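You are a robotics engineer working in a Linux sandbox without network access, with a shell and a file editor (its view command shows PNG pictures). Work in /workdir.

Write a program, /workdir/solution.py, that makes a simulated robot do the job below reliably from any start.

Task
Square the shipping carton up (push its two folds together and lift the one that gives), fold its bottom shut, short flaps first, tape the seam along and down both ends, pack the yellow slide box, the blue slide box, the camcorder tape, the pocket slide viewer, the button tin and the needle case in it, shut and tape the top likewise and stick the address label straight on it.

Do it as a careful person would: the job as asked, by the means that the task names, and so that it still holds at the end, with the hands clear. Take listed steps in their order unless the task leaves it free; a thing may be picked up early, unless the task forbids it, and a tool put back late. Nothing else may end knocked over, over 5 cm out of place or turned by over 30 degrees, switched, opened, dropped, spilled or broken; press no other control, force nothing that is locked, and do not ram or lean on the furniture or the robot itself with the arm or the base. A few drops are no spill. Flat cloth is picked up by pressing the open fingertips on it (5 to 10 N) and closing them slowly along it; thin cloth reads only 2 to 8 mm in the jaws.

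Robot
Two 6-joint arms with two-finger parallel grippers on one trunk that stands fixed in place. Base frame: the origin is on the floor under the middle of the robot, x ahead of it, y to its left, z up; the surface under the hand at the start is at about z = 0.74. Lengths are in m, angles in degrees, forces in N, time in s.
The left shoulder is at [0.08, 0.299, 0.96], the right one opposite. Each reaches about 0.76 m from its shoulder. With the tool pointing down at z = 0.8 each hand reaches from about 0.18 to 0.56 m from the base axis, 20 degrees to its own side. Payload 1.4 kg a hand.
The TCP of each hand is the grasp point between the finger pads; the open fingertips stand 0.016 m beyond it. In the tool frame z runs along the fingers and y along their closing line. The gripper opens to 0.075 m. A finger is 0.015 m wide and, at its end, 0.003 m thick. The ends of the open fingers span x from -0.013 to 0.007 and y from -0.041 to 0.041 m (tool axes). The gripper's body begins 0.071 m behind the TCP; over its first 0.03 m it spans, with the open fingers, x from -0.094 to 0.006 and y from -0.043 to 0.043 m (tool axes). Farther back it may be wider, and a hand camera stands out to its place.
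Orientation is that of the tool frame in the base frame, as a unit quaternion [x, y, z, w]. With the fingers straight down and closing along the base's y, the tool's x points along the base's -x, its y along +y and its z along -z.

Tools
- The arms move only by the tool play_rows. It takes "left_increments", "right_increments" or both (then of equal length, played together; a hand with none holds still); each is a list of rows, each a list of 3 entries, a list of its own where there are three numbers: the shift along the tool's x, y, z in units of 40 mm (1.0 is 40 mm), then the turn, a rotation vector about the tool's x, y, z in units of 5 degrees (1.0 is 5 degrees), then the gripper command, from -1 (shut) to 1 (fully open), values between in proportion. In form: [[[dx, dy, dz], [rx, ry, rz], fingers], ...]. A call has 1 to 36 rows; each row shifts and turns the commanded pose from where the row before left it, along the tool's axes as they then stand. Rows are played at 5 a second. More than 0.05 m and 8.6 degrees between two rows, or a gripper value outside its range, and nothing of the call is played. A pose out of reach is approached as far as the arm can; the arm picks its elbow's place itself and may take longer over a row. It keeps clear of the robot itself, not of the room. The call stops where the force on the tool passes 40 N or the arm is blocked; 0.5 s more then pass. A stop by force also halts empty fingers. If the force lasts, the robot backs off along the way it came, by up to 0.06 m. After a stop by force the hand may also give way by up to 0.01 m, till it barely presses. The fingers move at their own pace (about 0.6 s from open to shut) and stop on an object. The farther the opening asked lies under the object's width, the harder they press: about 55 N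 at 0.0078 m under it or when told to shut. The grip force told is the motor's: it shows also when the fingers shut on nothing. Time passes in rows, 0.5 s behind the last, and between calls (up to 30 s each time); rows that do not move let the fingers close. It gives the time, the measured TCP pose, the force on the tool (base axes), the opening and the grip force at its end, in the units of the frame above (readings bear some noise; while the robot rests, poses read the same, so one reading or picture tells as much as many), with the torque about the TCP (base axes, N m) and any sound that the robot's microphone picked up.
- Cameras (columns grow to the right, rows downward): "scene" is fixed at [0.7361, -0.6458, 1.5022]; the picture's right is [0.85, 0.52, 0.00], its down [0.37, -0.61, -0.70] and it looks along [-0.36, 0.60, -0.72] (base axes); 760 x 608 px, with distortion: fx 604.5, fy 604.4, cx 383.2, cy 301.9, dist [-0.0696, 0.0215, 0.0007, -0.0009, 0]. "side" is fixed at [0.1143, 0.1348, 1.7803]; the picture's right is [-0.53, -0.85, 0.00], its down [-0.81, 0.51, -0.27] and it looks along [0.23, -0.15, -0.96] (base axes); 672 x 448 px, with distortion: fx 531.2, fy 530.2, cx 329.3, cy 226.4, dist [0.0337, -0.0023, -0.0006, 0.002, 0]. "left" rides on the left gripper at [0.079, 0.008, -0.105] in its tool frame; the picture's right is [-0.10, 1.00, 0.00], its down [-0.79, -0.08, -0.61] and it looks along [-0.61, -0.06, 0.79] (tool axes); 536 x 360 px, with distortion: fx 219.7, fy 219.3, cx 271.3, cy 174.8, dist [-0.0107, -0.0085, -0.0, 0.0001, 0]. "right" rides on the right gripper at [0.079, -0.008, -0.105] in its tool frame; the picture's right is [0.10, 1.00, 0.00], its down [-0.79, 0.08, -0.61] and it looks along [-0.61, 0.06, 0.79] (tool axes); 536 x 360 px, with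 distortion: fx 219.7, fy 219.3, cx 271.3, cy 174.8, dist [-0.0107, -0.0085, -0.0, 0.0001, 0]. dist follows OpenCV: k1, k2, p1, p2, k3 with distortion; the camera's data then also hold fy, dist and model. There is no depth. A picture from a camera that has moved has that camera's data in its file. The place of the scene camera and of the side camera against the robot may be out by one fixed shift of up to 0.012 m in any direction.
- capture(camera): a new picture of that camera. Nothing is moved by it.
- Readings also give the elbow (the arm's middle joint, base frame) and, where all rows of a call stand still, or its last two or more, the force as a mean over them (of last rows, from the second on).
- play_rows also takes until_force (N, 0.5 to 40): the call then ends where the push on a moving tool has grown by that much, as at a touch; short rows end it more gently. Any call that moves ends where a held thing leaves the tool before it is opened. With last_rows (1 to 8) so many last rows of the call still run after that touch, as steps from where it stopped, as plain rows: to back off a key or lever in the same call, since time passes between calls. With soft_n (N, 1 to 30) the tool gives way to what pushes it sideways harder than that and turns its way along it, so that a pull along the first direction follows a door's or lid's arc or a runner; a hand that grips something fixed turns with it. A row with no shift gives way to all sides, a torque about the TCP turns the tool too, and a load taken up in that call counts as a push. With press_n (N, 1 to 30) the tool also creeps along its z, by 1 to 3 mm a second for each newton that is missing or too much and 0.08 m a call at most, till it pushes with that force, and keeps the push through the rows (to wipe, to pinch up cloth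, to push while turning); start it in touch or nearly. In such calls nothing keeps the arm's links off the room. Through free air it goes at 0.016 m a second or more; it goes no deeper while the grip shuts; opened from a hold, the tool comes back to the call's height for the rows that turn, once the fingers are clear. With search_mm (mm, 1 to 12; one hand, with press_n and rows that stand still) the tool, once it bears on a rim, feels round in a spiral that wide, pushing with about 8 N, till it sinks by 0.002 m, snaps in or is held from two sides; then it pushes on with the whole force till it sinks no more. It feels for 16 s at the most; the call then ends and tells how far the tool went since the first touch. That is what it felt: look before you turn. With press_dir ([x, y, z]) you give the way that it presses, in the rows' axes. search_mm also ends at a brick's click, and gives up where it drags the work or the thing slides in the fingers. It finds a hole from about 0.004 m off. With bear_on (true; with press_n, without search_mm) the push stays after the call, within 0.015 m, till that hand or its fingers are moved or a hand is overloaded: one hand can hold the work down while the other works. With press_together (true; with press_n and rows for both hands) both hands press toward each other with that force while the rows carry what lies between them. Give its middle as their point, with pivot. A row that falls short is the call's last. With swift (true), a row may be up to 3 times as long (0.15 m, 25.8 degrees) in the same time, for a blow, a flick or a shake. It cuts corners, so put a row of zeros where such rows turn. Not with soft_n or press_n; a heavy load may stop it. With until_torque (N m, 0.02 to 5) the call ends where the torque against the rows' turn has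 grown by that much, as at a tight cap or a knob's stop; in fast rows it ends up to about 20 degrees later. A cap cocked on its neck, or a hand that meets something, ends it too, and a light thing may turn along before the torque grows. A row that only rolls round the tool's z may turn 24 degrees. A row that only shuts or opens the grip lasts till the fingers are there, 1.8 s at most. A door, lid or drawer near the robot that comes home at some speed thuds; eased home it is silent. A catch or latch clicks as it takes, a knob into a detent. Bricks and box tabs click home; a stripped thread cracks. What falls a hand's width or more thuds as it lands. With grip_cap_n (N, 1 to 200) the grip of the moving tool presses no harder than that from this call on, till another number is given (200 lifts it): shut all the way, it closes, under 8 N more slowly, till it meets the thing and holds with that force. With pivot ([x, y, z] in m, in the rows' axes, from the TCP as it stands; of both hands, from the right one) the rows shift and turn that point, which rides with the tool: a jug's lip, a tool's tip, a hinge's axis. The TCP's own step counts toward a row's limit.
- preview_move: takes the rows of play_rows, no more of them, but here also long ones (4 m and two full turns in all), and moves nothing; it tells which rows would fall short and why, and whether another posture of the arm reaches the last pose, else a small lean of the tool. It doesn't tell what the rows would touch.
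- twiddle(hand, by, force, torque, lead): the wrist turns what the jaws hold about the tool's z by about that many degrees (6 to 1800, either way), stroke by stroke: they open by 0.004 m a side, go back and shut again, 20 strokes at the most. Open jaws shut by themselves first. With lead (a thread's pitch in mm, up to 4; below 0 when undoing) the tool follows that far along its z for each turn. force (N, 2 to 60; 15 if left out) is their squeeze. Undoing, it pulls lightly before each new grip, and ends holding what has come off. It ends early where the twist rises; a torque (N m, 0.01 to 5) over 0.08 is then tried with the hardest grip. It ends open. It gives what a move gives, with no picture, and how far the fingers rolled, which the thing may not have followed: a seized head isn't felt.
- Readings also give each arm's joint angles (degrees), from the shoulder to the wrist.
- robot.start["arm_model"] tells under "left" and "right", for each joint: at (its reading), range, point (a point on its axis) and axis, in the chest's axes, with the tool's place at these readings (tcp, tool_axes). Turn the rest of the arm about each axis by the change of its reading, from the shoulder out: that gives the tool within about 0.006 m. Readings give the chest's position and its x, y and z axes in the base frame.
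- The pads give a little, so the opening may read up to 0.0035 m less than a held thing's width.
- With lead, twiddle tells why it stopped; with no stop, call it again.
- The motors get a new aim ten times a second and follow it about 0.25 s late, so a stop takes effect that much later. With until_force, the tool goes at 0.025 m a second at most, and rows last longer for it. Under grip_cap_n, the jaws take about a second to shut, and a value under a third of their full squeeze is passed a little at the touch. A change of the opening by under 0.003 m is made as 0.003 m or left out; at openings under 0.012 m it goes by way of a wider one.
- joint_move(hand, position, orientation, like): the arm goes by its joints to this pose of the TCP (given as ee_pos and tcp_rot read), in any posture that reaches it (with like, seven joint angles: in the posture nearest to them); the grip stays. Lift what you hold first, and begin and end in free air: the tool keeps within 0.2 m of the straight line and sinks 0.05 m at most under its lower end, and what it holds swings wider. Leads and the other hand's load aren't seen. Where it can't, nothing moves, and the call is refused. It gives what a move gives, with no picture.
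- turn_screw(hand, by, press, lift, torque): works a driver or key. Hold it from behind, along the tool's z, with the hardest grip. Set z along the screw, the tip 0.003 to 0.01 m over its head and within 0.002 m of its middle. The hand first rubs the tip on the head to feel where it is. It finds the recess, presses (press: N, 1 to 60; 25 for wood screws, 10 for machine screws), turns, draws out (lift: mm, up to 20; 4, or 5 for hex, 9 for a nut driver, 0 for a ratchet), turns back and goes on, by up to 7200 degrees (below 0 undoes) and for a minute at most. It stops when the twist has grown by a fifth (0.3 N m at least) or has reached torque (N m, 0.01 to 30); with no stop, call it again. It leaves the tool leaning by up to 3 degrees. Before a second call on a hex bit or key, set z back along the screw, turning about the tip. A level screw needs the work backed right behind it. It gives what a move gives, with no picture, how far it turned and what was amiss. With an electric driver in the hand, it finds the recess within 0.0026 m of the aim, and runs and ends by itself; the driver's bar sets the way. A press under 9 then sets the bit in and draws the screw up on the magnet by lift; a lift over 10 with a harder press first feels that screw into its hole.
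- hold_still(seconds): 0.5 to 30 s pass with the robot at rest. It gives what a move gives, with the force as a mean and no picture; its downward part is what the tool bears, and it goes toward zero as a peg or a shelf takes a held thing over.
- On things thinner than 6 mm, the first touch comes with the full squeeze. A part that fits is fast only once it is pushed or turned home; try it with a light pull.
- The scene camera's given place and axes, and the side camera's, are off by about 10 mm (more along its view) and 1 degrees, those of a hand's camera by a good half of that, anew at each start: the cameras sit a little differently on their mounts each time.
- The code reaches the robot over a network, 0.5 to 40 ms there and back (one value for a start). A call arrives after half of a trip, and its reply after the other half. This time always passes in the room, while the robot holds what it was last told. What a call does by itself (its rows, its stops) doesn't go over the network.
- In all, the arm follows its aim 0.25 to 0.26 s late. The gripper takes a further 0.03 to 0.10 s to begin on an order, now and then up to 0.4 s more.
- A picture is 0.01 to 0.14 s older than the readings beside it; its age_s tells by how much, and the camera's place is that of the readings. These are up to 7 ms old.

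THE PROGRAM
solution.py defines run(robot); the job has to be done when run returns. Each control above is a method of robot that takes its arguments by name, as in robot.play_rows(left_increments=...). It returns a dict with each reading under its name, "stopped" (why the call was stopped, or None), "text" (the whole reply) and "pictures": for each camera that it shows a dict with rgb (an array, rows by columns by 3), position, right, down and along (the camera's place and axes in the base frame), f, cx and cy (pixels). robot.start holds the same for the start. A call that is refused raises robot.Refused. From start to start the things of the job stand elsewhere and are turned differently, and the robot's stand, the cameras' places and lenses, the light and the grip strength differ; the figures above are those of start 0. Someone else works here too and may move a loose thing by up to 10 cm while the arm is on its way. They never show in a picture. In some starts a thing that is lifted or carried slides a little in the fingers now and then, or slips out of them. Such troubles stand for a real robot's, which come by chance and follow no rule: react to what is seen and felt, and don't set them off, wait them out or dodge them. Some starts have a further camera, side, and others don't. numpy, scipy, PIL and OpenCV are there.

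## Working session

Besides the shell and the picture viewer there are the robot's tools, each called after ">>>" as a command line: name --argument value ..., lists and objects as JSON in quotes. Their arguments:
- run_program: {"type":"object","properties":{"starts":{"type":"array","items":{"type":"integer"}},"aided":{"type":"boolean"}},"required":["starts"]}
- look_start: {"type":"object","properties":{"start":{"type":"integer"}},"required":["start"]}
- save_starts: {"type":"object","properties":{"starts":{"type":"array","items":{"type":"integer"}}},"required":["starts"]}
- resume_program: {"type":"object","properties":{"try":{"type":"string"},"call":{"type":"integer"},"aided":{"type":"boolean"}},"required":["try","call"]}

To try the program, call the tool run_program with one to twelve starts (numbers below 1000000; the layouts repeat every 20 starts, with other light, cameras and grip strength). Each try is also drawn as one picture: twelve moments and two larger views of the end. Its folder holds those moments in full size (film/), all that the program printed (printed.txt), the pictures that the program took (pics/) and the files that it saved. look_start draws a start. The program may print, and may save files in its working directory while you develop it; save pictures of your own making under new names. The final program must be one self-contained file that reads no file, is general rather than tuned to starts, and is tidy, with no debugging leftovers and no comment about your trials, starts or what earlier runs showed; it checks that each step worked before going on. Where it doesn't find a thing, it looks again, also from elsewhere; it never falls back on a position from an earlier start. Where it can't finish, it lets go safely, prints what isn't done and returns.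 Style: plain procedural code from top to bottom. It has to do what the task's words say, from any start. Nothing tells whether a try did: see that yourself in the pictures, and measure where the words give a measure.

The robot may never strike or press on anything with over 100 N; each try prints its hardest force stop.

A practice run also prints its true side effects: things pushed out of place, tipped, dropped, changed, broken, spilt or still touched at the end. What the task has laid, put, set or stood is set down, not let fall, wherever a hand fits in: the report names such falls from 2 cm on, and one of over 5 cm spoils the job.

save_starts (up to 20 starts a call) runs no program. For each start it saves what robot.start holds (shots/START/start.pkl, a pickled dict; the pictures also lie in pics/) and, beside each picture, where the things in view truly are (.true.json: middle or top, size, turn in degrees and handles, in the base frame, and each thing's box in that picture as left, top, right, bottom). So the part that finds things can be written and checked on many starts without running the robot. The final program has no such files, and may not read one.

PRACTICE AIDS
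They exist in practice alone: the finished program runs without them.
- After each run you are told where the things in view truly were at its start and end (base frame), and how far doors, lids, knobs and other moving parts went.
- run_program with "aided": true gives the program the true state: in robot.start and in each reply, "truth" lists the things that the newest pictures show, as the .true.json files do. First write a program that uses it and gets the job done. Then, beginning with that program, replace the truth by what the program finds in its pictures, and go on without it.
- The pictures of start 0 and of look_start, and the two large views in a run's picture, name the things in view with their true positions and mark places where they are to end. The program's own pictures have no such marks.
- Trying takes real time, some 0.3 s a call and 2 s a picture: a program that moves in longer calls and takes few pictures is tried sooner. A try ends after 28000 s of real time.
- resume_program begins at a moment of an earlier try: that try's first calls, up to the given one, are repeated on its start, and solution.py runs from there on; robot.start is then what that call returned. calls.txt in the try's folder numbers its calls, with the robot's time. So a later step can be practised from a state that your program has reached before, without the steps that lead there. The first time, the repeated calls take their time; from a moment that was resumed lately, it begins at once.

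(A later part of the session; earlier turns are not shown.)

```bash
cd /workdir && sed -n 1010,1460p solution.py
```

```text
def find_flat(flat):
    """The frame of the carton that lies flat or a little open; its skew is noted."""
    pictures = views(*HANDS)

    def shape(by):
        lift = np.sin(np.radians(abs(by[4]))) * Z + (1 - np.cos(np.radians(by[4]))) * Y
        return [apply(nudged(flat, by), face + np.outer(np.minimum(LONG - face[:, 1], 2 * WIDE), lift))
                for face in flat_faces()]

    far = moved(pictures, flat, flat_faces())
    by, support = max((fit(shape, (0.012, 0.012, 0.002, 3, 5), pictures, guess=np.r_[far, a]) for a in (1, 16)),
                      key=lambda found: found[1])
    S['skew'] = abs(by[4]) - 88
    return nudged(flat, by[:4] * [1, 1, 0, 1])


def set_carton(C, reach=HIGH + FLAP):
    S['carton'] = C
    S['solids']['carton'] = (C @ frame([0, 0, (reach - HIGH - FLAP) / 2]), (LONG, WIDE, (reach + HIGH + FLAP) / 2))


def find_carton(folds, *hands, doubt=4, pictures=None):
    """Note the place and skew of the carton, whose flaps are folded about so far, and tell how well that fits."""
    C, pictures, upper = S['carton'], pictures or views(*hands), vec(*[folds.get(name, 0) for name in HINGES])
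    spread = [0.015, 0.015, 0.002, 7, 0.3 if S['turned'] else doubt, *np.where((upper > 5) & (upper < 85), 10, 3)]

    def shape(by):
        return [apply(nudged(C, by), face) for face in carton_faces(S['skew'] + by[4], upper + by[5:], 90 * S['turned'])]

    by, support = fit(shape, spread, pictures)
    far = moved(pictures, C, carton_faces(S['skew'], upper, 90 * S['turned']))
    if far.any():
        by, support = max((by, support), fit(shape, spread, pictures, guess=np.r_[far, np.zeros(5)]), key=lambda found: found[1])
    S['skew'] += by[4]
    set_carton(nudged(C, by[:4] * [1, 1, 0, 1]), HIGH + FLAP * np.cos(np.radians(upper.min())))
    require(support > 0.25, 'the carton is not as it should be')
    return support


def find_gun_in_hand():
    """The hand's hold on the gun, which may have slid and swung between the pads."""
    del S['carried']['right']
    H, faces = pose('right'), [face for face, _ in LOOKS['tape gun']]

    def slid(by):
        return frame(by[:3], turn([0, by[3], by[4]], 1)) @ inverse(S['gun hold'])

    pictures = [prepared(look('right'))]
    by, support = fit(lambda by: [apply(H @ slid(by), face) for face in faces], (0.005, 0.001, 0.004, 4, 1), pictures)
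    return inverse(slid(by))


def tint(picture, along, end):
    """How much redder the seam is than the card beside it, so far along it and down an end that lies so far out."""
    down = max(abs(along) - end, 0)
    points = apply(S['carton'], [(np.clip(along, -end, end), y, 0.05 - down) for y in (-0.011, 0.011, -0.048, 0.048)])
    normal = S['carton'][:3, :3] @ (np.sign(along) * X if down else Z)
    hue = sample(picture, points[None], picture['tones'])[0, :, 1]
    seen = unit(picture['T'][:3, 3] - points[0]) @ normal > 0.2 and sample(picture, points[None], picture['clear']).all()
    return seen * (hue[:2].min() - hue[2:].max())


def taped(pictures):
    """Whether the pictures show tape all along the seam and down both ends."""
    tints = [max(tint(p, along, end) for p in pictures for end in (0.107, 0.112, 0.117))
             for along in (-0.148, -0.127, *np.linspace(-0.1, 0.1, 11), 0.127, 0.148)]
    return min(tints) > 0.05


def feeder_is_bare():
    """Whether the place where the label lay is no lighter than the feeder's top beside it."""
    picture, points = prepared(look('right')), apply(S['things']['address label'], np.outer([-0.015, -0.044, -0.052], Y))
    light = sample(picture, points[None], picture['tones'])[0, :, 0]
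    return light[0] - light[1:].min() < 0.5


# ---------------------------------------------------------------- small moves

def drawn_back(T, by):
    return T @ frame([0, 0, -by])


def height(hand):
    return apply(pose(hand), S['contact'][hand])[2]


def held_up(hand):
    return height(hand) - apply(S['goal'][hand], S['contact'][hand])[2]


def lower(hand, T, by):
    """Go down to the pose from so far above it, and tell whether nothing was met on the way."""
    for z in np.linspace(by, 0, int(by / 0.011) + 2)[1:]:
        stopped = go(hand, shifted(T, 0, 0, z), speed=0.05)
        if stopped or (pose(hand)[2, 3] > T[2, 3] + z + 0.006 and pushing(hand)[2] < -6):
            return z < 0.001
    return True


def ease_off(hand):
    relax(hand)
    go(hand, pose(hand), least=4)


def persist(step, *details):
    """Do the step, and begin it again if what it carries slips out of the hand."""
    for _ in range(3):
        with suppress(Slipped):
            return step(*details)
        for hand in HANDS:
            ease_off(hand)
            go(hand, shifted(pose(hand), 0, 0, 0.04), speed=0.08, grip_cap_n=200)
    return step(*details)


def hover(hand, name, above, grip):
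    """Go over the thing, and follow it if it has been moved meanwhile."""
    for _ in range(4):
        before = S['things'][name]
        travel(hand, above(before), grip)
        there = S['goal'][hand]
        require(find(name, hand), f'the {name} is nowhere to be seen')
        if distance(before, S['things'][name])[0] < 0.02 and distance(there, S['goal'][hand])[0] < 0.01:
            del S['solids'][name]
            return S['things'][name]
    raise Failed(f'the {name} cannot be made out')


def approach(spots, grip, folds):
    """Bring the hands to their spots in the carton's frame, and follow it if it has been moved meanwhile."""
    for _ in range(4):
        before = S['carton']
        for hand, T in spots.items():
            travel(hand, before @ T, grip)
        find_carton(folds, *spots)
        if distance(before, S['carton'])[0] < 0.02:
            return
    raise Failed('the carton cannot be made out')


def take_flap(hand, before, hold):
    S['contact'][hand] = np.zeros(3)
    travel(hand, before, opening(0.04))
    go(hand, hold, speed=0.08, exact=True)
    fingers(hand, SHUT)
    require(0.0008 < width(hand) < 0.008, 'the hand did not get hold of a flap')


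def let_go(hand, *way, gap=0.03):
    fingers(hand, opening(gap))
    relax(hand)
    go(hand, list(way) or drawn_back(S['goal'][hand], 0.06), speed=0.12)


# ---------------------------------------------------------------- squaring the carton up

def press_down(hand, T, force):
    go(hand, T, speed=0.03)
    go(hand, T, push={hand: -force * Z}, least=3)
    return height(hand)


def lift_fold(flat, sweep):
    """Pin the lower wall by the strip of its flap that shows, push the right fold toward it and lift that fold."""
    S['contact'] = {'left': vec(0.006, 0.003, 0.016), 'right': vec(0, -0.0375, 0.016)}
    floor = dict.fromkeys(HANDS, BOARD)
    slant = turn(X, -np.interp(flat[1, 3], [-0.125, -0.095, 0.08], [57, 48, 25])) @ aim(0, -8)

    def pin(x, z):
        return flat @ tip([x, -0.012, floor['left'] + z], slant, S['contact']['left'])

    def pad(y, z, lean):
        return flat @ tip([0.111, y, floor['right'] + z], turn(X, lean) @ aim(), S['contact']['right'])

    travel('left', pin(0.143, 0.035), SHUT)
    travel('right', pad(-0.266, 0.07, 8), OPEN)
    first, flat = flat, find_flat(flat)
    if distance(first, flat)[0] > 0.015:
        return flat
    settle(HANDS, 0.002)
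    go('right', pad(-0.267, 0.02, 8), speed=0.1, exact=True)
    floor['right'] = press_down('right', pad(-0.267, 0, 9), 4)
    floor['left'] = press_down('left', pin(0.143, 0), 16)
    go('left', pin(0.143, 0), least=2)
    for x in (0.141, 0.137, 0.132, 0.127, 0.122, 0.118, 0.115):
        track({'left': pin(x, sweep)})
    rise = press_down('left', pin(0.113, 0.002), 16) - floor['left']
    for y in (-0.258, -0.252, -0.247, -0.243, -0.241, -0.24, -0.24, -0.24):
        track({'right': pad(y, 0.002, 17)}, most=7)
        if pushing('right')[1] > 4:
            break
    if rise < 0.0055 and pushing('right')[1] > 3:
        relax('right')
        arc = [(a, -0.107 - 0.147 * np.cos(np.radians(a)), 0.147 * np.sin(np.radians(a)) - 0.003)
               for a in (2, 6, 12, 20, 30, 40, 50, 58)]
        for a, y, z in arc:
            move({'left': S['goal']['left'], 'right': pad(y, z, min(28, 15 + a))}, speed=0.05, least=3,
                 push={'left': [-1, -5, -16], 'right': [0, 5 if a < 3 else 7, 0]})
        move({'left': S['goal']['left'], 'right': [pad(y - 0.006, z, 28) for _, y, z in arc[:2:-1]]}, speed=0.06,
             push={'left': [0, 0, -16]})
    relax('right')
    go('right', [shifted(S['goal']['right'], 0, -0.018, 0.004), pad(-0.275, 0.11, 10)], speed=0.1)
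    go('left', S['goal']['left'], least=3)
    relax('left')
    go('left', [pin(0.125, 0.02), pin(0.125, 0.09)], speed=0.1)
    shift_frame(frame([0, 0, BOARD - 0.001 - min(np.mean(list(floor.values())), floor['left'] + 0.001)]))
    return flat


def square_up(flat):
    """Open the flat carton into a tube that lies on its front wall."""
    S['skew'] = -88
    for sweep in (0.0075, 0.0075, 0.009, 0.0065, 0.008):
        flat = find_flat(lift_fold(flat, sweep))
        if S['skew'] > -80:
            return push_folds(flat)
    raise Failed('the flat carton would not open')


def push_folds(flat):
    """Push the two folds together and past square, so that the creases keep the tube open."""
    S['contact'] = dict.fromkeys(HANDS, TIP)
    away = vec(0.07, -np.clip(flat[1, 3], 0.08, 0.145))

    def both(a, slack=0.0):
        share = 1 if S['skew'] > -60 else np.clip((a - 35) / 55, 0, 1)
        x, y = away * share
        c, s = np.cos(np.radians(a)), np.sin(np.radians(a))
        out, up = max(0.15 * c, 0.128 * c), min(0.15 * s - 0.016, 0.128 * s)
        low, lean = np.interp(a, [25, 50, 70], [0.002, 0.006, 0.011]), 54 if S['skew'] > -60 else np.interp(a, [40, 120], [10, 54])
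        return {'left': flat @ tip([x, y + 0.116 + slack / 2, BOARD + low], turn(X, -lean) @ aim(0, 8 * share)),
                'right': flat @ tip([x, y - 0.118 - out - slack, BOARD + up],
                                    turn(X, np.interp(a, [15, 60], [8, 0])) @ aim(0, 15 * share))}

    beside = {hand: shifted(both(15)[hand], 0, 0.008 * SIDE[hand], 0.001) for hand in HANDS}
    move({hand: shifted(beside[hand], 0, 0, 0.08) for hand in HANDS}, grip=dict.fromkeys(HANDS, SHUT))
    settle(HANDS, 0.002)
    move(beside, speed=0.08)
    set_carton(flat @ frame([*away, ON_SIDE], LYING))
    for angles, seconds in (((25, 35, 50, 65, 85, 105, 131), 6), ((65, 85, 105, 134), 20), ((65, 85, 105, 137), 30)):
        for a in angles:
            move(both(a), speed=0.07, push={'left': [0, -3.5, -2 * (a < 40)], 'right': [0, 3.5, -a / 50]}, least=3)
        S['reply'] = S['robot'].hold_still(seconds=seconds)
        S['skew'] = -5
        move({hand: [both(a, 0.004)[hand] for a in range(125, 50, -10)] for hand in HANDS}, speed=0.06)
        find_carton({}, 'right', doubt=10)
        if S['skew'] > -11:
            break
    move({'left': [shifted(S['goal']['left'], 0, 0.015, 0.03), shifted(S['goal']['left'], 0, 0.04, 0.16)],
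          'right': shifted(S['goal']['right'], 0, -0.08, 0.07)}, speed=0.15)
    find_carton({}, *HANDS)
    require(abs(S['skew']) < 18, 'the carton did not stay square')


def stand_up(goal, tries=4):
    """Take the lying carton by its upper flap and stand it on its far end."""
    require(tries, 'the lying carton cannot be made out')
    aside = crease('back', S['skew']) @ inverse(HINGES['back'])
    C = S['carton'] @ aside
    hold, edge = frame([0.01, WIDE, 0.105], aim(0, 45)), apply(C, [0, -WIDE, BOARD - goal[2, 3]])

    def tipped(a):
        return frame(edge, turn(C[:3, 0], -a)) @ frame(-edge) @ C

    first = frame((C @ hold)[:3, 3], (tipped(26) @ hold)[:3, :3])
    S['contact']['left'] = np.zeros(3)
    S['solids']['carton'] = (C @ frame([-0.02, 0, 0]), (0.13, WIDE, HIGH + FLAP))
    before = shifted(first, C[:3, :3] @ vec(-0.025, 0, 0.04))
    travel('right', PARK['right'])
    travel('left', shifted(before, 0.01, 0, 0.065), opening(0.07))
    there = S['carton']
    find_carton({}, 'left')
    if distance(there, S['carton'])[0] > 0.015:
        return stand_up(goal, tries - 1)
    go('left', [shifted(before, 0, 0, 0.045), before, first], speed=0.06)
    go('left', tipped(26) @ hold, opening(0.008), speed=0.08)
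    fingers('left', SHUT)
    require(0.0008 < width('left') < 0.008, 'the hand did not get hold of the lying carton')
    halfway = frame([*(C[:2, 3] + goal[:2, 3]) / 2, tipped(60)[2, 3] + 0.01], tipped(60)[:3, :3])
    go('left', [halfway @ hold, shifted(goal, 0, 0, 0.02) @ hold], speed=0.1, spin=30, exact=True)
    go('left', shifted(goal, 0, 0, -0.001) @ hold, speed=0.03)
    let_go('left')
    set_carton(goal @ inverse(aside))


def lift_by_ends(down, force):
    """Pinch the carton's ends near its front wall, so that it swings onto its back, and tell where it was let go."""
    S['contact'] = dict.fromkeys(HANDS, TIP)
    slant = {'left': aim(30, 50, -45), 'right': aim(np.interp(heading(S['carton']), [-44, -24], [125, 106]), 58, 40)}

    def pinch(T, out=0.0):
        return {h: T @ tip([-SIDE[h] * (0.116 + out), 0, 0], slant[h]) for h in HANDS}

    approach(pinch(AXLES[S['turned']] @ frame(0.02 * Z), 0.03), SHUT, {} if S['turned'] else FOLDED)
    axle = S['carton'] @ AXLES[S['turned']]
    move(pinch(axle, 0.01), speed=0.08)
    settle(HANDS, 0.002)
    for T, speed in ((axle, 0.013), (shifted(between(axle, down, 0.3), -0.015, 0, 0.088 - 0.06 * S['turned']), 0.06),
                     (shifted(down, -0.02, 0, 0.04), 0.08), (shifted(down, 0, 0, -0.002), 0.05)):
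        move(pinch(T), push={h: force * SIDE[h] * T[:3, 0] for h in HANDS}, speed=speed)
        if (pushing('left') - pushing('right')) @ T[:3, 0] < 5:
            break
    move(pinch(T), least=3)
    move({h: [pinch(T, 0.03)[h], shifted(pinch(T, 0.05)[h], 0, 0, down[2, 3] + 0.06 - T[2, 3])] for h in HANDS}, speed=0.1)
    return T


def turn_over():
    """Lay the carton on its back; if it slips from the pinch, it may still stand or lie short of its place."""
    down = placed(0.39, S['bay'], ON_SIDE + 0.052, -85)
    for force in (8.5, 10, 10):
        cases = (S['turned'], S['carton']), (1, lift_by_ends(down, force) @ inverse(AXLES[1]))
        pictures, found = views(*HANDS), {}
        for turned, C in cases:
            S.update(turned=turned, carton=C, skew=0)
            with suppress(Failed):
                support = find_carton({} if turned else FOLDED, pictures=pictures)
                found[support] = turned, S['carton']
        require(found, 'the carton cannot be made out')
        S['turned'], C = found[max(found)]
        set_carton(C, HIGH + FLAP * S['turned'])
        far, angle = distance(C @ AXLES[1], down)
        if far < 0.045 and angle < 15:
            return
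    raise Failed('the carton keeps slipping from between the hands')


# ---------------------------------------------------------------- folding the flaps

def fold_short(hand, R, along, most):
    """Fold the short flap on the hand's side well in, while the other hand holds the front flap."""
    mate = HANDS[hand == 'left']
    S['contact'][hand] = TIP

    def on(a, out=0.004):
        point = [np.interp(a, [40, 110], [along, along / 2]), -out, 0.057]
        return tip(apply(flap(hand, a), point), S['carton'][:3, :3] @ R)

    travel(hand, shifted(on(0, 0.045), 0, 0, 0.01), SHUT)
    go(hand, on(0, 0.025), speed=0.08, exact=True)
    a, force = -20, 2.5
    for _ in range(12):
        push = force * flap(hand, a + 15)[:3, 1]
        move({hand: on(min(a + 22, most)), mate: S['goal'][mate]}, push={hand: push, mate: push * [-1, -1, 0] - 2 * Z},
             speed=0.07, least=2)
        _, inward, up = apply(inverse(flap(hand)) @ pose(hand), TIP)
        a, before = angle_of(inward, up) + 4, a
        if a > most - 10 or np.hypot(inward, up) > 0.085 or (force == 11 and a < before + 1):
            break
        force = min(force + 2, 11) if a < before + 12 else max(force - 1.5, 5.5)
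    S['reply'] = S['robot'].hold_still(seconds=7)
    back = [on(0.8 * a, 0.006), on(0.5 * a, 0.008), shifted(on(0.37 * a, 0.01), 0, 0, 0.045)]
    move({hand: back, mate: S['goal'][mate]}, speed=0.1)
    return a > most - 10


def end_of(name, a):
    """The left hand's hold on the end of a long flap."""
    way = 1 if name == 'front' else -1
    return flap(name, a) @ frame([-0.092 * way, 0, 0.052], aim(90 - 90 * way, 67 if name == 'front' else 55))


def fold_shorts(near):
    hold = frame([-0.05, 0, 0.057], aim(0, 45))
    approach({'left': drawn_back(HINGES['front'] @ hold, 0.06)}, opening(0.04), {})
    take_flap('left', drawn_back(flap('front') @ hold, 0.06), flap('front') @ hold)
    set_carton(near)
    go('left', flap('front') @ hold, speed=0.06)
    approach({'right': tip([0.165, -0.056, 0.125], aim(90, 6))}, opening(0.04), {})
    require(any(fold_short('right', aim(90, 6), along, 108) for along in (-0.055, -0.048, -0.059, -0.043)),
            'the right flap jams')
    find_carton({'right': 60}, 'right')
    hold = flap('front', -5) @ frame([0.085, 0, 0.048], aim(180, 10))
    beside = shifted(hold, S['carton'][:3, :3] @ vec(0.06, 0, 0.015))
    take_flap('right', beside, hold)
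    let_go('left')
    require(any(fold_short('left', aim(-10, 40, -15), along, 102) for along in (0.03, 0.04)), 'the left flap jams')
    find_carton(CREASED, 'left')
    take_flap('left', drawn_back(end_of('front', 0), 0.06), end_of('front', 0))
    let_go('right', beside)


def start_long():
    """The right hand lies along both short flaps, or the first long one would jam on their edges."""
    def iron(x, z, lean=40):
        return S['carton'] @ tip([x, 0.017, z], aim(180, lean, 180), [-0.007, 0, 0.016])

    for x, force in ((-0.047, 5), (-0.043, 7), (-0.051, 9)):
        find_carton(CREASED, 'right')
        S['contact']['right'] = vec(-0.04, 0, -0.017)
        travel('right', iron(-0.058, 0.135, 30), SHUT)
        go('right', iron(x - 0.011, 0.095, 26), speed=0.08, exact=True)
        go('right', iron(x, 0.056, 26), push={'right': -3 * Z}, speed=0.05)
        go('right', [iron(x, 0.047, 36), iron(-0.056, 0.042)], push={'right': -force * Z}, speed=0.03)
        if held_up('right') < 0.016:
            bend('front', (14, 28, 46), 5)
            if held_up('left') < 0.012 and width('left') < 0.006:
                break
            bend('front', (20, 0), 0)
        go('right', iron(-0.058, 0.135, 30), speed=0.08)
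    else:
        raise Failed('the front flap jams on the short ones')
    relax('right')
    go('right', [iron(-0.058, 0.075), S['carton'] @ tip([-0.04, 0.02, 0.15], aim(155, 45, 160))], speed=0.1)


def drag(far):
    """Take the carton by its front flap to where the tape gun has room to go round it."""
    travel('right', S['carton'] @ tip([0.1, -0.07, 0.16], aim(100, 35)))
    ahead = far
    for _ in range(3):
        set_carton(ahead)
        go('left', end_of('front', 46), speed=0.06)
        set_carton(far)
        travel('right', on_front(46, 0.06))
        find_carton({'left': 88, 'right': 88, 'front': 44}, 'right')
        lag = np.r_[(far - S['carton'])[:3, 3], heading(far) - heading(S['carton'])]
        if np.linalg.norm(lag[:2]) < 0.009 and abs(lag[3]) < 2.5:
            break
        ahead = nudged(ahead, np.clip(lag, [-0.025, -0.025, 0, -6], [0.025, 0.025, 0, 6]))


def on_front(a, out=0.004):
    return tip(apply(flap('front', a), [0.04, -out, 0.057]), S['carton'][:3, :3] @ aim(90, 35))


def bend(name, angles, force):
    """Fold the long flap that the left hand holds, bearing down so that the carton does not tip."""
    go('left', [end_of(name, a) for a in angles], push={'left': -force * Z}, spin=25)


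def fold_long():
    """The right fingertips keep the front flap down on the short ones while the back flap is folded over them."""
    S['contact']['right'] = TIP
    bend('front', (46,), 7)
    bend('front', (58, 72), 8)
    go('right', shifted(on_front(70), 0, 0, 0.012), speed=0.08, exact=True)
    go('right', on_front(70), speed=0.04)
    move({'left': S['goal']['left'], 'right': on_front(71)}, push={'right': -8 * Z}, least=5)
    relax('left')
    free = shifted(S['goal']['left'], -0.005 * flap('front', 72)[:3, 1])
    go('left', free, opening(0.016), wait=1)
    go('left', drawn_back(free, 0.06), speed=0.1)
    go('right', on_front(90, 0.002), push={'right': -15 * Z}, speed=0.02)
    find_carton({'left': 90, 'right': 90, 'front': 86}, 'left')
    go('left', drawn_back(end_of('front', 75), 0.06), speed=0.08)
    take_flap('left', drawn_back(end_of('back', 0), 0.06), end_of('back', 0))
    bend('back', (14, 28, 46), 6)
    bend('back', (58, 72), 8)
    S['reply'] = S['robot'].hold_still(seconds=6)
    bend('back', (55, 40), 0)
```

```bash
cd /workdir && sed -n 1460,1901p solution.py
```

```text
    bend('back', (55, 40), 0)
    let_go('left', gap=0.025)
    go('right', [on_front(65), on_front(55, 0.02)], speed=0.08)
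    set_carton(S['carton'], 0.11)
    S['folds'] = {'left': 88, 'right': 88, 'front': 50, 'back': 40}
    travel('right', PARK['right'])


def on_seam(z):
    """The open left hand with a finger over each long flap, in the carton's frame."""
    return tip([-0.018, 0, z], aim(0, np.interp(z, [0.05, 0.13], [33, 40])))


def hold_shut():
    S['contact']['left'] = TIP
    approach({'left': on_seam(0.13)}, OPEN, S['folds'])
    go('left', S['carton'] @ on_seam(0.1), speed=0.08, exact=True)
    go('left', S['carton'] @ on_seam(0.082), speed=0.04)
    go('left', S['carton'] @ on_seam(0.049), push={'left': -22 * Z}, speed=0.02)
    require(height('left') < S['carton'][2, 3] + 0.06, 'the long flaps do not go down')


# ---------------------------------------------------------------- taping

def take_gun(hold):
    G = hover('right', 'tape gun', lambda G: shifted(G @ hold, 0, 0, 0.09), opening(0.056))
    go('right', shifted(G @ hold, 0, 0, 0.012), speed=0.08, exact=True)
    go('right', G @ hold, speed=0.03)
    fingers('right', SHUT)
    require(0.016 < width('right') < 0.026, 'the hand did not get hold of the tape gun')
    hold_gun(hold)
    S['taken at'] = G @ hold
    go('right', shifted(G @ hold, 0, 0, 0.04), speed=0.08)
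    return G


def hold_gun(hold):
    S['gun hold'] = hold
    S['load']['right'] = 5 * Z, apply(inverse(hold), [0.02, 0, 0])
    S['contact']['right'] = apply(inverse(hold), ROLLER)
    S['carried']['right'] = np.c_[apply(inverse(hold), GUN_BALLS[:, :3]), GUN_BALLS[:, 3]]


def lay_gun(G):
    hold = G @ S['gun hold']
    go('right', shifted(hold, 0, 0, 0.035), speed=0.1, exact=True)
    lower('right', shifted(hold, 0, 0, 0.003), 0.032)
    unload('right')
    go('right', S['goal']['right'], least=2)
    let_go('right', shifted(hold, 0, 0, 0.08), gap=0.05)
    set_thing('tape gun', G)


def shift_gun(goal):
    """Move the gun over the table, turning it where it lay at first, clear of the label."""
    G = take_gun(TURNING_GRIP)
    aside = S['gun aside']
    go('right', placed(aside[0, 3], S['gun home'][1, 3], G[2, 3] + 0.04, heading(aside)) @ TURNING_GRIP, speed=0.12)
    lay_gun(goal)


def lay_tape():
    """One strip: up the right end, along the seam and down the left end, where the blade cuts it."""
    def gun(x, z, dip):
        R = turn(Y, dip) @ turn(X, 90)
        return S['carton'] @ frame(vec(x, 0, z) - R @ ROLLER, R) @ S['gun hold']

    def roller():
        return apply(inverse(S['carton']) @ pose('right'), S['contact']['right'])

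    def roll(steps, force):
        for x, z, dip in steps:
            track({'right': gun(x, z, dip)}, push={'right': S['carton'][:3, :3] @ force}, speed=0.06, most=6)
            require(np.linalg.norm(roller() - [x, 0, z]) < 0.035, 'the carton gave way under the tape gun')

    hold_shut()
    set_carton(S['carton'], HIGH)
    G = take_gun(TAPING_GRIP)
    go('right', shifted(G @ TAPING_GRIP, 0, 0, 0.15), speed=0.12)
    swing('right', gun(0.18, 0.04, 105))
    hold_gun(find_gun_in_hand())
    find_carton(FOLDED, *HANDS)
    go('right', gun(0.138, 0, 106), speed=0.08, exact=True)
    roll([(0.124, -0.002, 108)], -6.5 * X)
    set_carton(S['carton'] @ frame(np.clip(roller()[0] - 0.125, -0.008, 0.008) * X), HIGH)
    roll([(0.124, z, 108) for z in (0.008, 0.02, 0.032, 0.04)], -7 * X)
    roll([(0.122, 0.05, 108)], -2 * X)
    roll([(0.118, 0.064, 105), (0.108, 0.066, 105)], 0 * X)
    for _ in range(4):
        roll([(0.101, 0.065, 103)], 0 * X)
        if abs(roller()[0] - 0.101) < 0.003:
            break
    roll([(x, 0.062, 100) for x in np.linspace(0.1, 0.04, 6)], -8 * Z)

    # The tape now keeps the flaps shut, and the left hand holds the carton from beside the seam.
    S['folds'] = FOLDED
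    edge = S['carton'] @ tip([-0.04, 0.054, 0.05], aim(-35, 55, -50))
    go('left', S['carton'] @ on_seam(0.05), least=3)
    go('left', [S['carton'] @ shifted(on_seam(0.075), -0.02, 0, 0), shifted(edge, 0, 0, 0.025)], SHUT, speed=0.1, exact=True)
    go('left', edge, push={'left': -4 * Z}, speed=0.05)
    go('left', edge, push={'left': -20 * Z}, least=4)
    roll([(x, 0.062, np.interp(x, [-0.06, 0.035], [35, 100])) for x in np.linspace(0.02, -0.103, 9)], -8 * Z)
    roll([(-0.108, 0.062, 35)], -2 * Z)
    roll([(-0.12, 0.063, 35), (-0.13, 0.054, 35), (-0.13, 0.042, 35)], 0 * X)
    roll([(-0.124, 0.038, 34)], 2.5 * X)
    go('left', edge, push={'left': S['carton'][:3, :3] @ [-3.5, 0, -21]}, least=3)
    roll([(-0.124, z, 33) for z in (0.036, 0.038, 0.03, 0.02, 0.01, 0.002)], 7 * X)
    roll([(-0.124, 0.002, dip) for dip in (42, 50, 58)], 7 * X)
    relax('right')
    go('right', gun(-0.15, 0.004, 40), speed=0.06)
    go('left', edge, least=4)
    go('left', shifted(edge, 0, 0, 0.04), speed=0.1)
    travel('left', PARK['left'], OPEN)
    go('right', [gun(-0.15, 0.1, 40), gun(0.02, 0.1, 90), gun(0.16, 0.09, 100)], speed=0.15)
    swing('right', shifted(S['gun aside'] @ S['gun hold'], 0, 0, 0.15))
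    hold_gun(find_gun_in_hand())
    lay_gun(S['gun aside'])


def view_of_end():
    """The pose in reach from which the right hand's camera best sees the carton's right end and its top."""
    eye = S['mount']['right'][:3, 3]
    poses = np.array([tip([LONG, 0, HIGH], aim(yaw, lean), eye + far * unit([-0.35, aside, 1])) for far in (0.22, 0.27, 0.32)
                      for yaw in range(30, 141, 10) for lean in range(5, 56, 10) for aside in (-0.6, -0.3, 0, 0.3, 0.6)])
    rays = poses[:, :3] @ np.r_[eye, 1] - (LONG, 0, HIGH)
    facing, poses = rays[:, ::2].min(1) / np.linalg.norm(rays, axis=1), S['carton'] @ poses
    return poses[np.argmax(merit('right', poses[:, None], S['solids'].values(), 0.1) + 3 * facing)]


def tape_seam():
    """Tape the seam, look at it from both ends, and go over it again if the tape has not taken everywhere."""
    for _ in range(3):
        persist(lay_tape)
        travel('left', S['carton'] @ tip([-0.15, 0.02, 0.13], aim(0, 42)), OPEN)
        travel('right', view_of_end(), OPEN)
        pictures = views(*HANDS)
        find_carton(FOLDED, pictures=pictures)
        if taped(pictures):
            return
    print('Not done: some of the seam still looks bare after three strips of tape.')


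def shove(y):
    """Push the shut carton along its seam with two fingertips, till its middle is so far to the left."""
    def against(x):
        return tip([x, 0, 0.022], turn(X, 12) @ aim(180, 8, 180))

    S['contact']['right'] = TIP
    travel('left', PARK['left'])
    approach({'right': shifted(against(0.15), 0, 0, 0.055)}, OPEN, FOLDED)
    C = S['carton']
    by = (C[1, 3] - y) / C[1, 0]
    go('right', C @ against(0.135), speed=0.1, exact=True)
    track({'right': [C @ against(x) for x in np.linspace(0.12, 0.112 - by, 6)]}, speed=0.05, most=8)
    relax('right')
    go('right', [C @ against(0.14 - by), shifted(C @ against(0.15 - by), 0, 0, 0.055)], speed=0.1)
    set_carton(C @ frame([-by, 0, 0]), HIGH)
    find_carton(FOLDED, 'right')


# ---------------------------------------------------------------- packing

def corners(name):
    return BULK[name][1] * [(x, y, z) for x in (-1, 1) for y in (-1, 1) for z in (-1, 1)]


def best_hold(name, G):
    """The left hand's hold on a thing that leaves most reach and room and, if it can, suits its place in the carton."""
    size, _, lean, _ = GOODS[name]
    step = {'button tin': 15, 'pocket slide viewer': 90}.get(name, 180)
    point = [0.022 if step == 180 else 0.003, 0, 0.004 - size[2] / 2]
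    ways = [(yaw, more, side) for yaw in range(0, 360, step) for side in (-14, -7, 0, 7, 14)
            for more in range(-60, 41, 10) if -25 < lean + more < 58]
    holds = np.array([placed(0, 0, 0.0006 * abs(side), yaw) @ tip(point, turn(X, side) @ aim(0, lean + more))
                      for yaw, more, side in ways])
    paths = np.stack([shifted(G, 0, 0, z) @ holds for z in (0, 0.025, 0.06)], 1)
    others = [solid for other, solid in S['solids'].items() if other != name]
    unsuited = np.minimum(np.square(ways), 650) @ [0, 0.003, 0.004] + 0.005 * np.abs(ways)[:, 1]
    roll = abs(joints_for('left', G @ holds) - joints_for('left', S['goal']['left']))[:, 5]
    return holds[np.argmax(merit('left', paths, others, size[1] + 0.018) - unsuited - 0.002 * roll)]


def pick(name):
    size = GOODS[name][0]
    S['contact']['left'] = TIP
    for _ in range(4):
        G = hover('left', name, lambda G: shifted(G @ best_hold(name, G), 0, 0, 0.06), opening(size[1] + 0.024))
        hold = best_hold(name, G)
        swing('left', shifted(G @ hold, 0, 0, 0.06))
        go('left', shifted(G @ hold, 0, 0, size[2] + 0.006), speed=0.08, exact=True)
        if lower('left', G @ hold, size[2] + 0.006):
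            fingers('left', SHUT, grip_cap_n=25)
            if size[1] - 0.009 < width('left') < size[1] + 0.009:
                hold, S['taken at'] = inverse(G) @ pose('left'), pose('left')
                S['carried']['left'] = np.c_[apply(inverse(hold), 0.7 * corners(name)), np.full(8, 0.014)]
                go('left', shifted(S['goal']['left'], 0, 0, 0.05), speed=0.1)
                return hold
        let_go('left', shifted(S['goal']['left'], 0, 0, 0.05), gap=0.075)
    raise Failed(f'the hand did not get hold of the {name}')


def release(*way):
    unload('left')
    fingers('left', opening(width('left') + 0.009), grip_cap_n=200)
    relax('left')
    go('left', way, speed=0.1)


def lay_aside(name, hold, border):
    """Lay the held thing down beyond the border, where it has room and is easy to reach."""
    G = S['things'][name]
    spots = frame(apply(S['flat'], grid(-0.05, 0.17, border + 0.052, 0.335, LEVELS[name] + 0.002, 0.01).reshape(-1, 3)), G[:3, :3])
    others = list(S['solids'].values())
    free = room(balls('left', joints_for('left', spots @ hold), width('left') + 0.02), others)
    worth = merit('left', np.stack([spots, frame(0.045 * Z) @ spots], 1) @ hold, others) + 60 * np.minimum(free, 0.04)
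    T = spots[np.argmax(worth - 40 * (spots[:, 0, 3] - 0.38) ** 2)] @ hold
    go('left', shifted(T, 0, 0, 0.045), speed=0.12, exact=True)
    lower('left', T, 0.045)
    release(shifted(T, 0, 0, 0.045))
    set_thing(name, T @ inverse(hold))


def clear_bench(beyond, fold=0.0):
    """Set goods farther to the left that lie where the carton is going to be, or where the hand goes to its left fold."""
    border = beyond - S['flat'][1, 3]
    for _ in range(8):
        pictures, near = look_round('left'), []
        for name in GOODS:
            locate(name, pictures)
            x, y, _ = apply(inverse(S['flat']) @ S['things'][name], corners(name)).T
            if y.min() < border or (y.min() < fold and x.min() < 0.03 and x.max() > -0.03):
                near.append(name)
        if not near:
            return
        persist(lambda: lay_aside(near[0], pick(near[0]), max(border, 0.15)))
    raise Failed('the goods keep lying in the way of the carton')


def pick_to_fit(name):
    """Take the thing with about the lean that its place in the carton needs, laying it down anew if need be."""
    for _ in range(3):
        hold = pick(name)
        if abs(np.degrees(np.arcsin(-hold[2, 0])) - GOODS[name][2]) < 25:
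            return hold
        lay_aside(name, hold, 0.05)
    raise Failed(f'the {name} cannot be taken so that it fits in')


def stow(name):
    """Lower the thing between the upright flaps onto its place, or beside that if it would stand out there."""
    _, first, lean, below = GOODS[name]
    hold = pick_to_fit(name)

    def inside(z, lean, row):
        x = np.interp(lean, [5, 20, 36], [0.009, 0.035, 0.063])
        return S['carton'] @ frame([x, 0.032 * row, z], turn(X, 14 * row) @ aim(0, lean))

    def levels(T):
        return apply(T @ inverse(hold), corners(name))[:, 2] - ON_BOTTOM

    travel('left', inside(0.165, max(lean, 22), 0.3 * first))
    find_carton({}, 'left')
    for row in (first, -np.sign(first)):
        depth = 0.011 - HIGH + (GOODS[below][0][2] if below else 0) - levels(inside(0, lean, row)).min()
        above = max(0.035, depth + 0.02)
        way = [inside(0.165, max(lean, 22), 0.3 * row), inside(0.1, max(lean, 16), 0.7 * row), inside(above, lean, row)]
        with suppress(Slipped):
            go('left', way, speed=0.1, exact=True)
            lower('left', inside(depth, lean, row), above - depth)
            if held_up('left') > 0.012:
                ease_off('left')
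        if not S['carried'] or levels(pose('left')).max() < HIGH:
            break
    release(*way[::-1])


def pack():
    outside = list(GOODS)
    for _ in range(3):
        for name in outside:
            persist(stow, name)
        find_carton({}, 'left')
        pictures = look_round('left')
        outside = [name for name in GOODS if locate(name, pictures, sure=1.33)]
        if not outside:
            return
    raise Failed(f'the {outside[0]} does not stay in the carton')


# ---------------------------------------------------------------- labelling

def label_pinch(x, z, tilt):
    """The right hand with its jaws above and below the label's near end, in the label's axes."""
    slant = np.interp(S['middle'], [0.1, 0.19], [-42, -35])
    return tip([x, -0.006, z], turn(Y, tilt) @ turn(Z, slant) @ aim(0, 90, 90))


def take_label():
    S['contact']['right'] = TIP
    tilt = np.interp(np.linalg.norm((S['things']['address label'][:3, 3] - SHOULDERS['right'])[:2]), [0.34, 0.39], [54, 45])
    for deeper in (0, 0.004, 0.008):
        L = hover('right', 'address label', lambda L: L @ label_pinch(-0.08, 0.025, tilt + 3), opening(0.044))
        go('right', L @ label_pinch(-0.085, 0.001, tilt), speed=0.06, exact=True)
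        go('right', L @ label_pinch(-0.062, 0.001, tilt), speed=0.05)
        track({'right': [L @ label_pinch(x + deeper, 0.001, tilt) for x in (-0.05, -0.043, -0.041)]}, speed=0.04, most=5)
        go('right', L @ label_pinch(deeper - 0.038, 0.014, tilt), opening(0.01), speed=0.04)
        fingers('right', SHUT)
        go('right', [L @ label_pinch(-0.025, 0.06, 48), L @ label_pinch(0.01, 0.13, 48)], speed=0.05)
        set_thing('address label', L)
        if feeder_is_bare():
            return
    raise Failed('the hand did not get hold of the label')


def dab(hand, spots):
    for T in spots:
        go(hand, shifted(T, 0, 0, 0.018), speed=0.08)
        press_down(hand, T, 8)
        go(hand, T, least=3)
        go(hand, shifted(T, 0, 0, 0.018), speed=0.08)


def stick_label():
    """Lay the hanging label on from its far end, hold it down while the fingers come off its glue, and press it on."""
    def thumb(x):
        return top @ tip([x, 0, -0.001], aim(180, 35))

    ahead = placed(-0.003, -0.003, HIGH + 0.003, 180)
    travel('right', S['carton'] @ ahead @ label_pinch(-0.02, 0.12, 40))
    find_carton(FOLDED, 'right')
    top = S['carton'] @ ahead
    go('right', top @ label_pinch(-0.018, 0.095, 35), speed=0.06, exact=True)
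    go('right', [top @ label_pinch(x, z, 35) for x, z in ((-0.018, 0.068), (-0.03, 0.045), (-0.038, 0.02), (-0.039, 0.012))],
       speed=0.04)
    S['contact']['left'] = TIP
    travel('left', shifted(thumb(0.02), 0, 0, 0.04), SHUT)
    press_down('left', thumb(0.02), 12)
    go('right', top @ label_pinch(-0.04, 0.02, 35), opening(0.012), speed=0.03)
    go('right', [top @ label_pinch(-0.085, 0.02, 35), top @ label_pinch(-0.09, 0.06, 50)], speed=0.04)
    go('right', top @ label_pinch(-0.04, 0.05, 60), SHUT, speed=0.08)
    dab('right', [top @ label_pinch(x, 0, 60) for x in (-0.024, -0.046)])
    travel('right', PARK['right'], OPEN)
    go('left', thumb(0.02), least=3)
    go('left', shifted(thumb(0.02), 0, 0, 0.018), speed=0.08)
    dab('left', [thumb(-0.002), thumb(0.045)])
    go('left', shifted(thumb(0.05), 0, 0, 0.06), OPEN, speed=0.1)
    pictures = views('left')
    by, support = fit(rigid([LOOKS['address label'][1][0]], top), (0.012, 0.008, 0.001, 5), pictures)
    require(support > 0.4 and abs(by[3]) < 10, 'the label does not lie straight on the carton')


# ---------------------------------------------------------------- the job

def get_ready():
    """Learn the arms' and cameras' errors, find the things and choose the places to work at."""
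    pictures = survey()
    calibrate(pictures)
    S['flat'] = flat = find_all(pictures)
    S['turned'], S['gun home'] = 0, S['things']['tape gun']
    S['bay'] = np.interp(flat[1, 3], [-0.11, 0, 0.16, 0.3], [-0.085, -0.065, -0.065, 0.075])
    S['far'] = max(-0.1, flat[1, 3] - 0.265)
    yaw, y = np.clip(heading(S['things']['address label']), -5, 5), S['bay'] - 0.315
    STAND[0] = placed(0, 0, 0.77, yaw), STAND[0][1]
    S['gun aside'] = placed(0.256 - y * np.radians(yaw), y, LEVELS['tape gun'], angle_of(y + 0.255, 0.2) + 98)


def open_carton():
    clear_bench(max(S['flat'][1, 3] + 0.125, S['bay'] + 0.145), 0.15)
    square_up(S['flat'])


def stand_on_flaps():
    y = max(S['bay'], S['gun home'][1, 3] + 0.24)
    clear_bench(y + 0.14)
    stand_up(placed(0.35, y, ON_FLAPS, -62))
    persist(shift_gun, S['gun aside'])
    find_carton({}, *HANDS)


def fold_shut():
    level = (ON_FLAPS, ON_BOTTOM)[S['turned']]
    fold_shorts(placed((0.34, 0.37)[S['turned']], S['bay'], level, -62))
    start_long()
    drag(placed(0.44, S['far'], level, (-48, -52)[S['turned']]))
    fold_long()


def stand_on_bottom():
    clear_bench(S['bay'] + 0.135)
    turn_over()
    stand_up(placed(0.325, S['bay'], ON_BOTTOM, -58))
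    find_carton({}, 'left')


def put_label_on():
    clear_of_gun = S['gun home'][1, 3] + 0.22
    if S['carton'][1, 3] < clear_of_gun - 0.01:
        shove(clear_of_gun)
    take_label()
    stick_label()


def tidy_up():
    travel('left', PARK['left'], OPEN)
    for _ in range(3):
        persist(shift_gun, S['gun home'])
        require(find('tape gun', 'right'), 'the tape gun is nowhere to be seen')
        far, angle = distance(S['things']['tape gun'], S['gun home'])
        if far < 0.025 and angle < 12:
            return travel('right', PARK['right'])
    raise Failed('the tape gun does not stay in its place')


def let_be():
    """Take the pushes off, put back what is carried and bring the hands clear."""
    for hand in HANDS[::-1]:
        with suppress(Failed, S['robot'].Refused):
            ease_off(hand)
    for hand in HANDS[::-1]:
        with suppress(Failed, S['robot'].Refused):
            if hand in S['carried']:
                go(hand, shifted(pose(hand), 0, 0, 0.04), speed=0.08)
                travel(hand, shifted(S['taken at'], 0, 0, 0.05))
                lower(hand, shifted(S['taken at'], 0, 0, 0.003), 0.045)
                unload(hand)
            let_go(hand, gap=width(hand) + 0.02)
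            travel(hand, PARK[hand])


def run(robot):
    todo = [('find the things', get_ready), ('square the carton up', open_carton), ('stand it up', stand_on_flaps),
            ('fold the bottom shut', fold_shut), ('tape the bottom', tape_seam), ('turn the carton over', stand_on_bottom),
            ('pack the goods', pack), ('fold the top shut', fold_shut), ('tape the top', tape_seam),
            ('stick the label on', put_label_on), ('put the tape gun back', tidy_up)]
    begin(robot)
    try:
        while todo:
            todo[0][1]()
            del todo[0]
    except (Failed, robot.Refused) as trouble:
        print(f'Stopped: {trouble}. Not done: ' + ', '.join(task for task, _ in todo) + '.')
        let_be()
```

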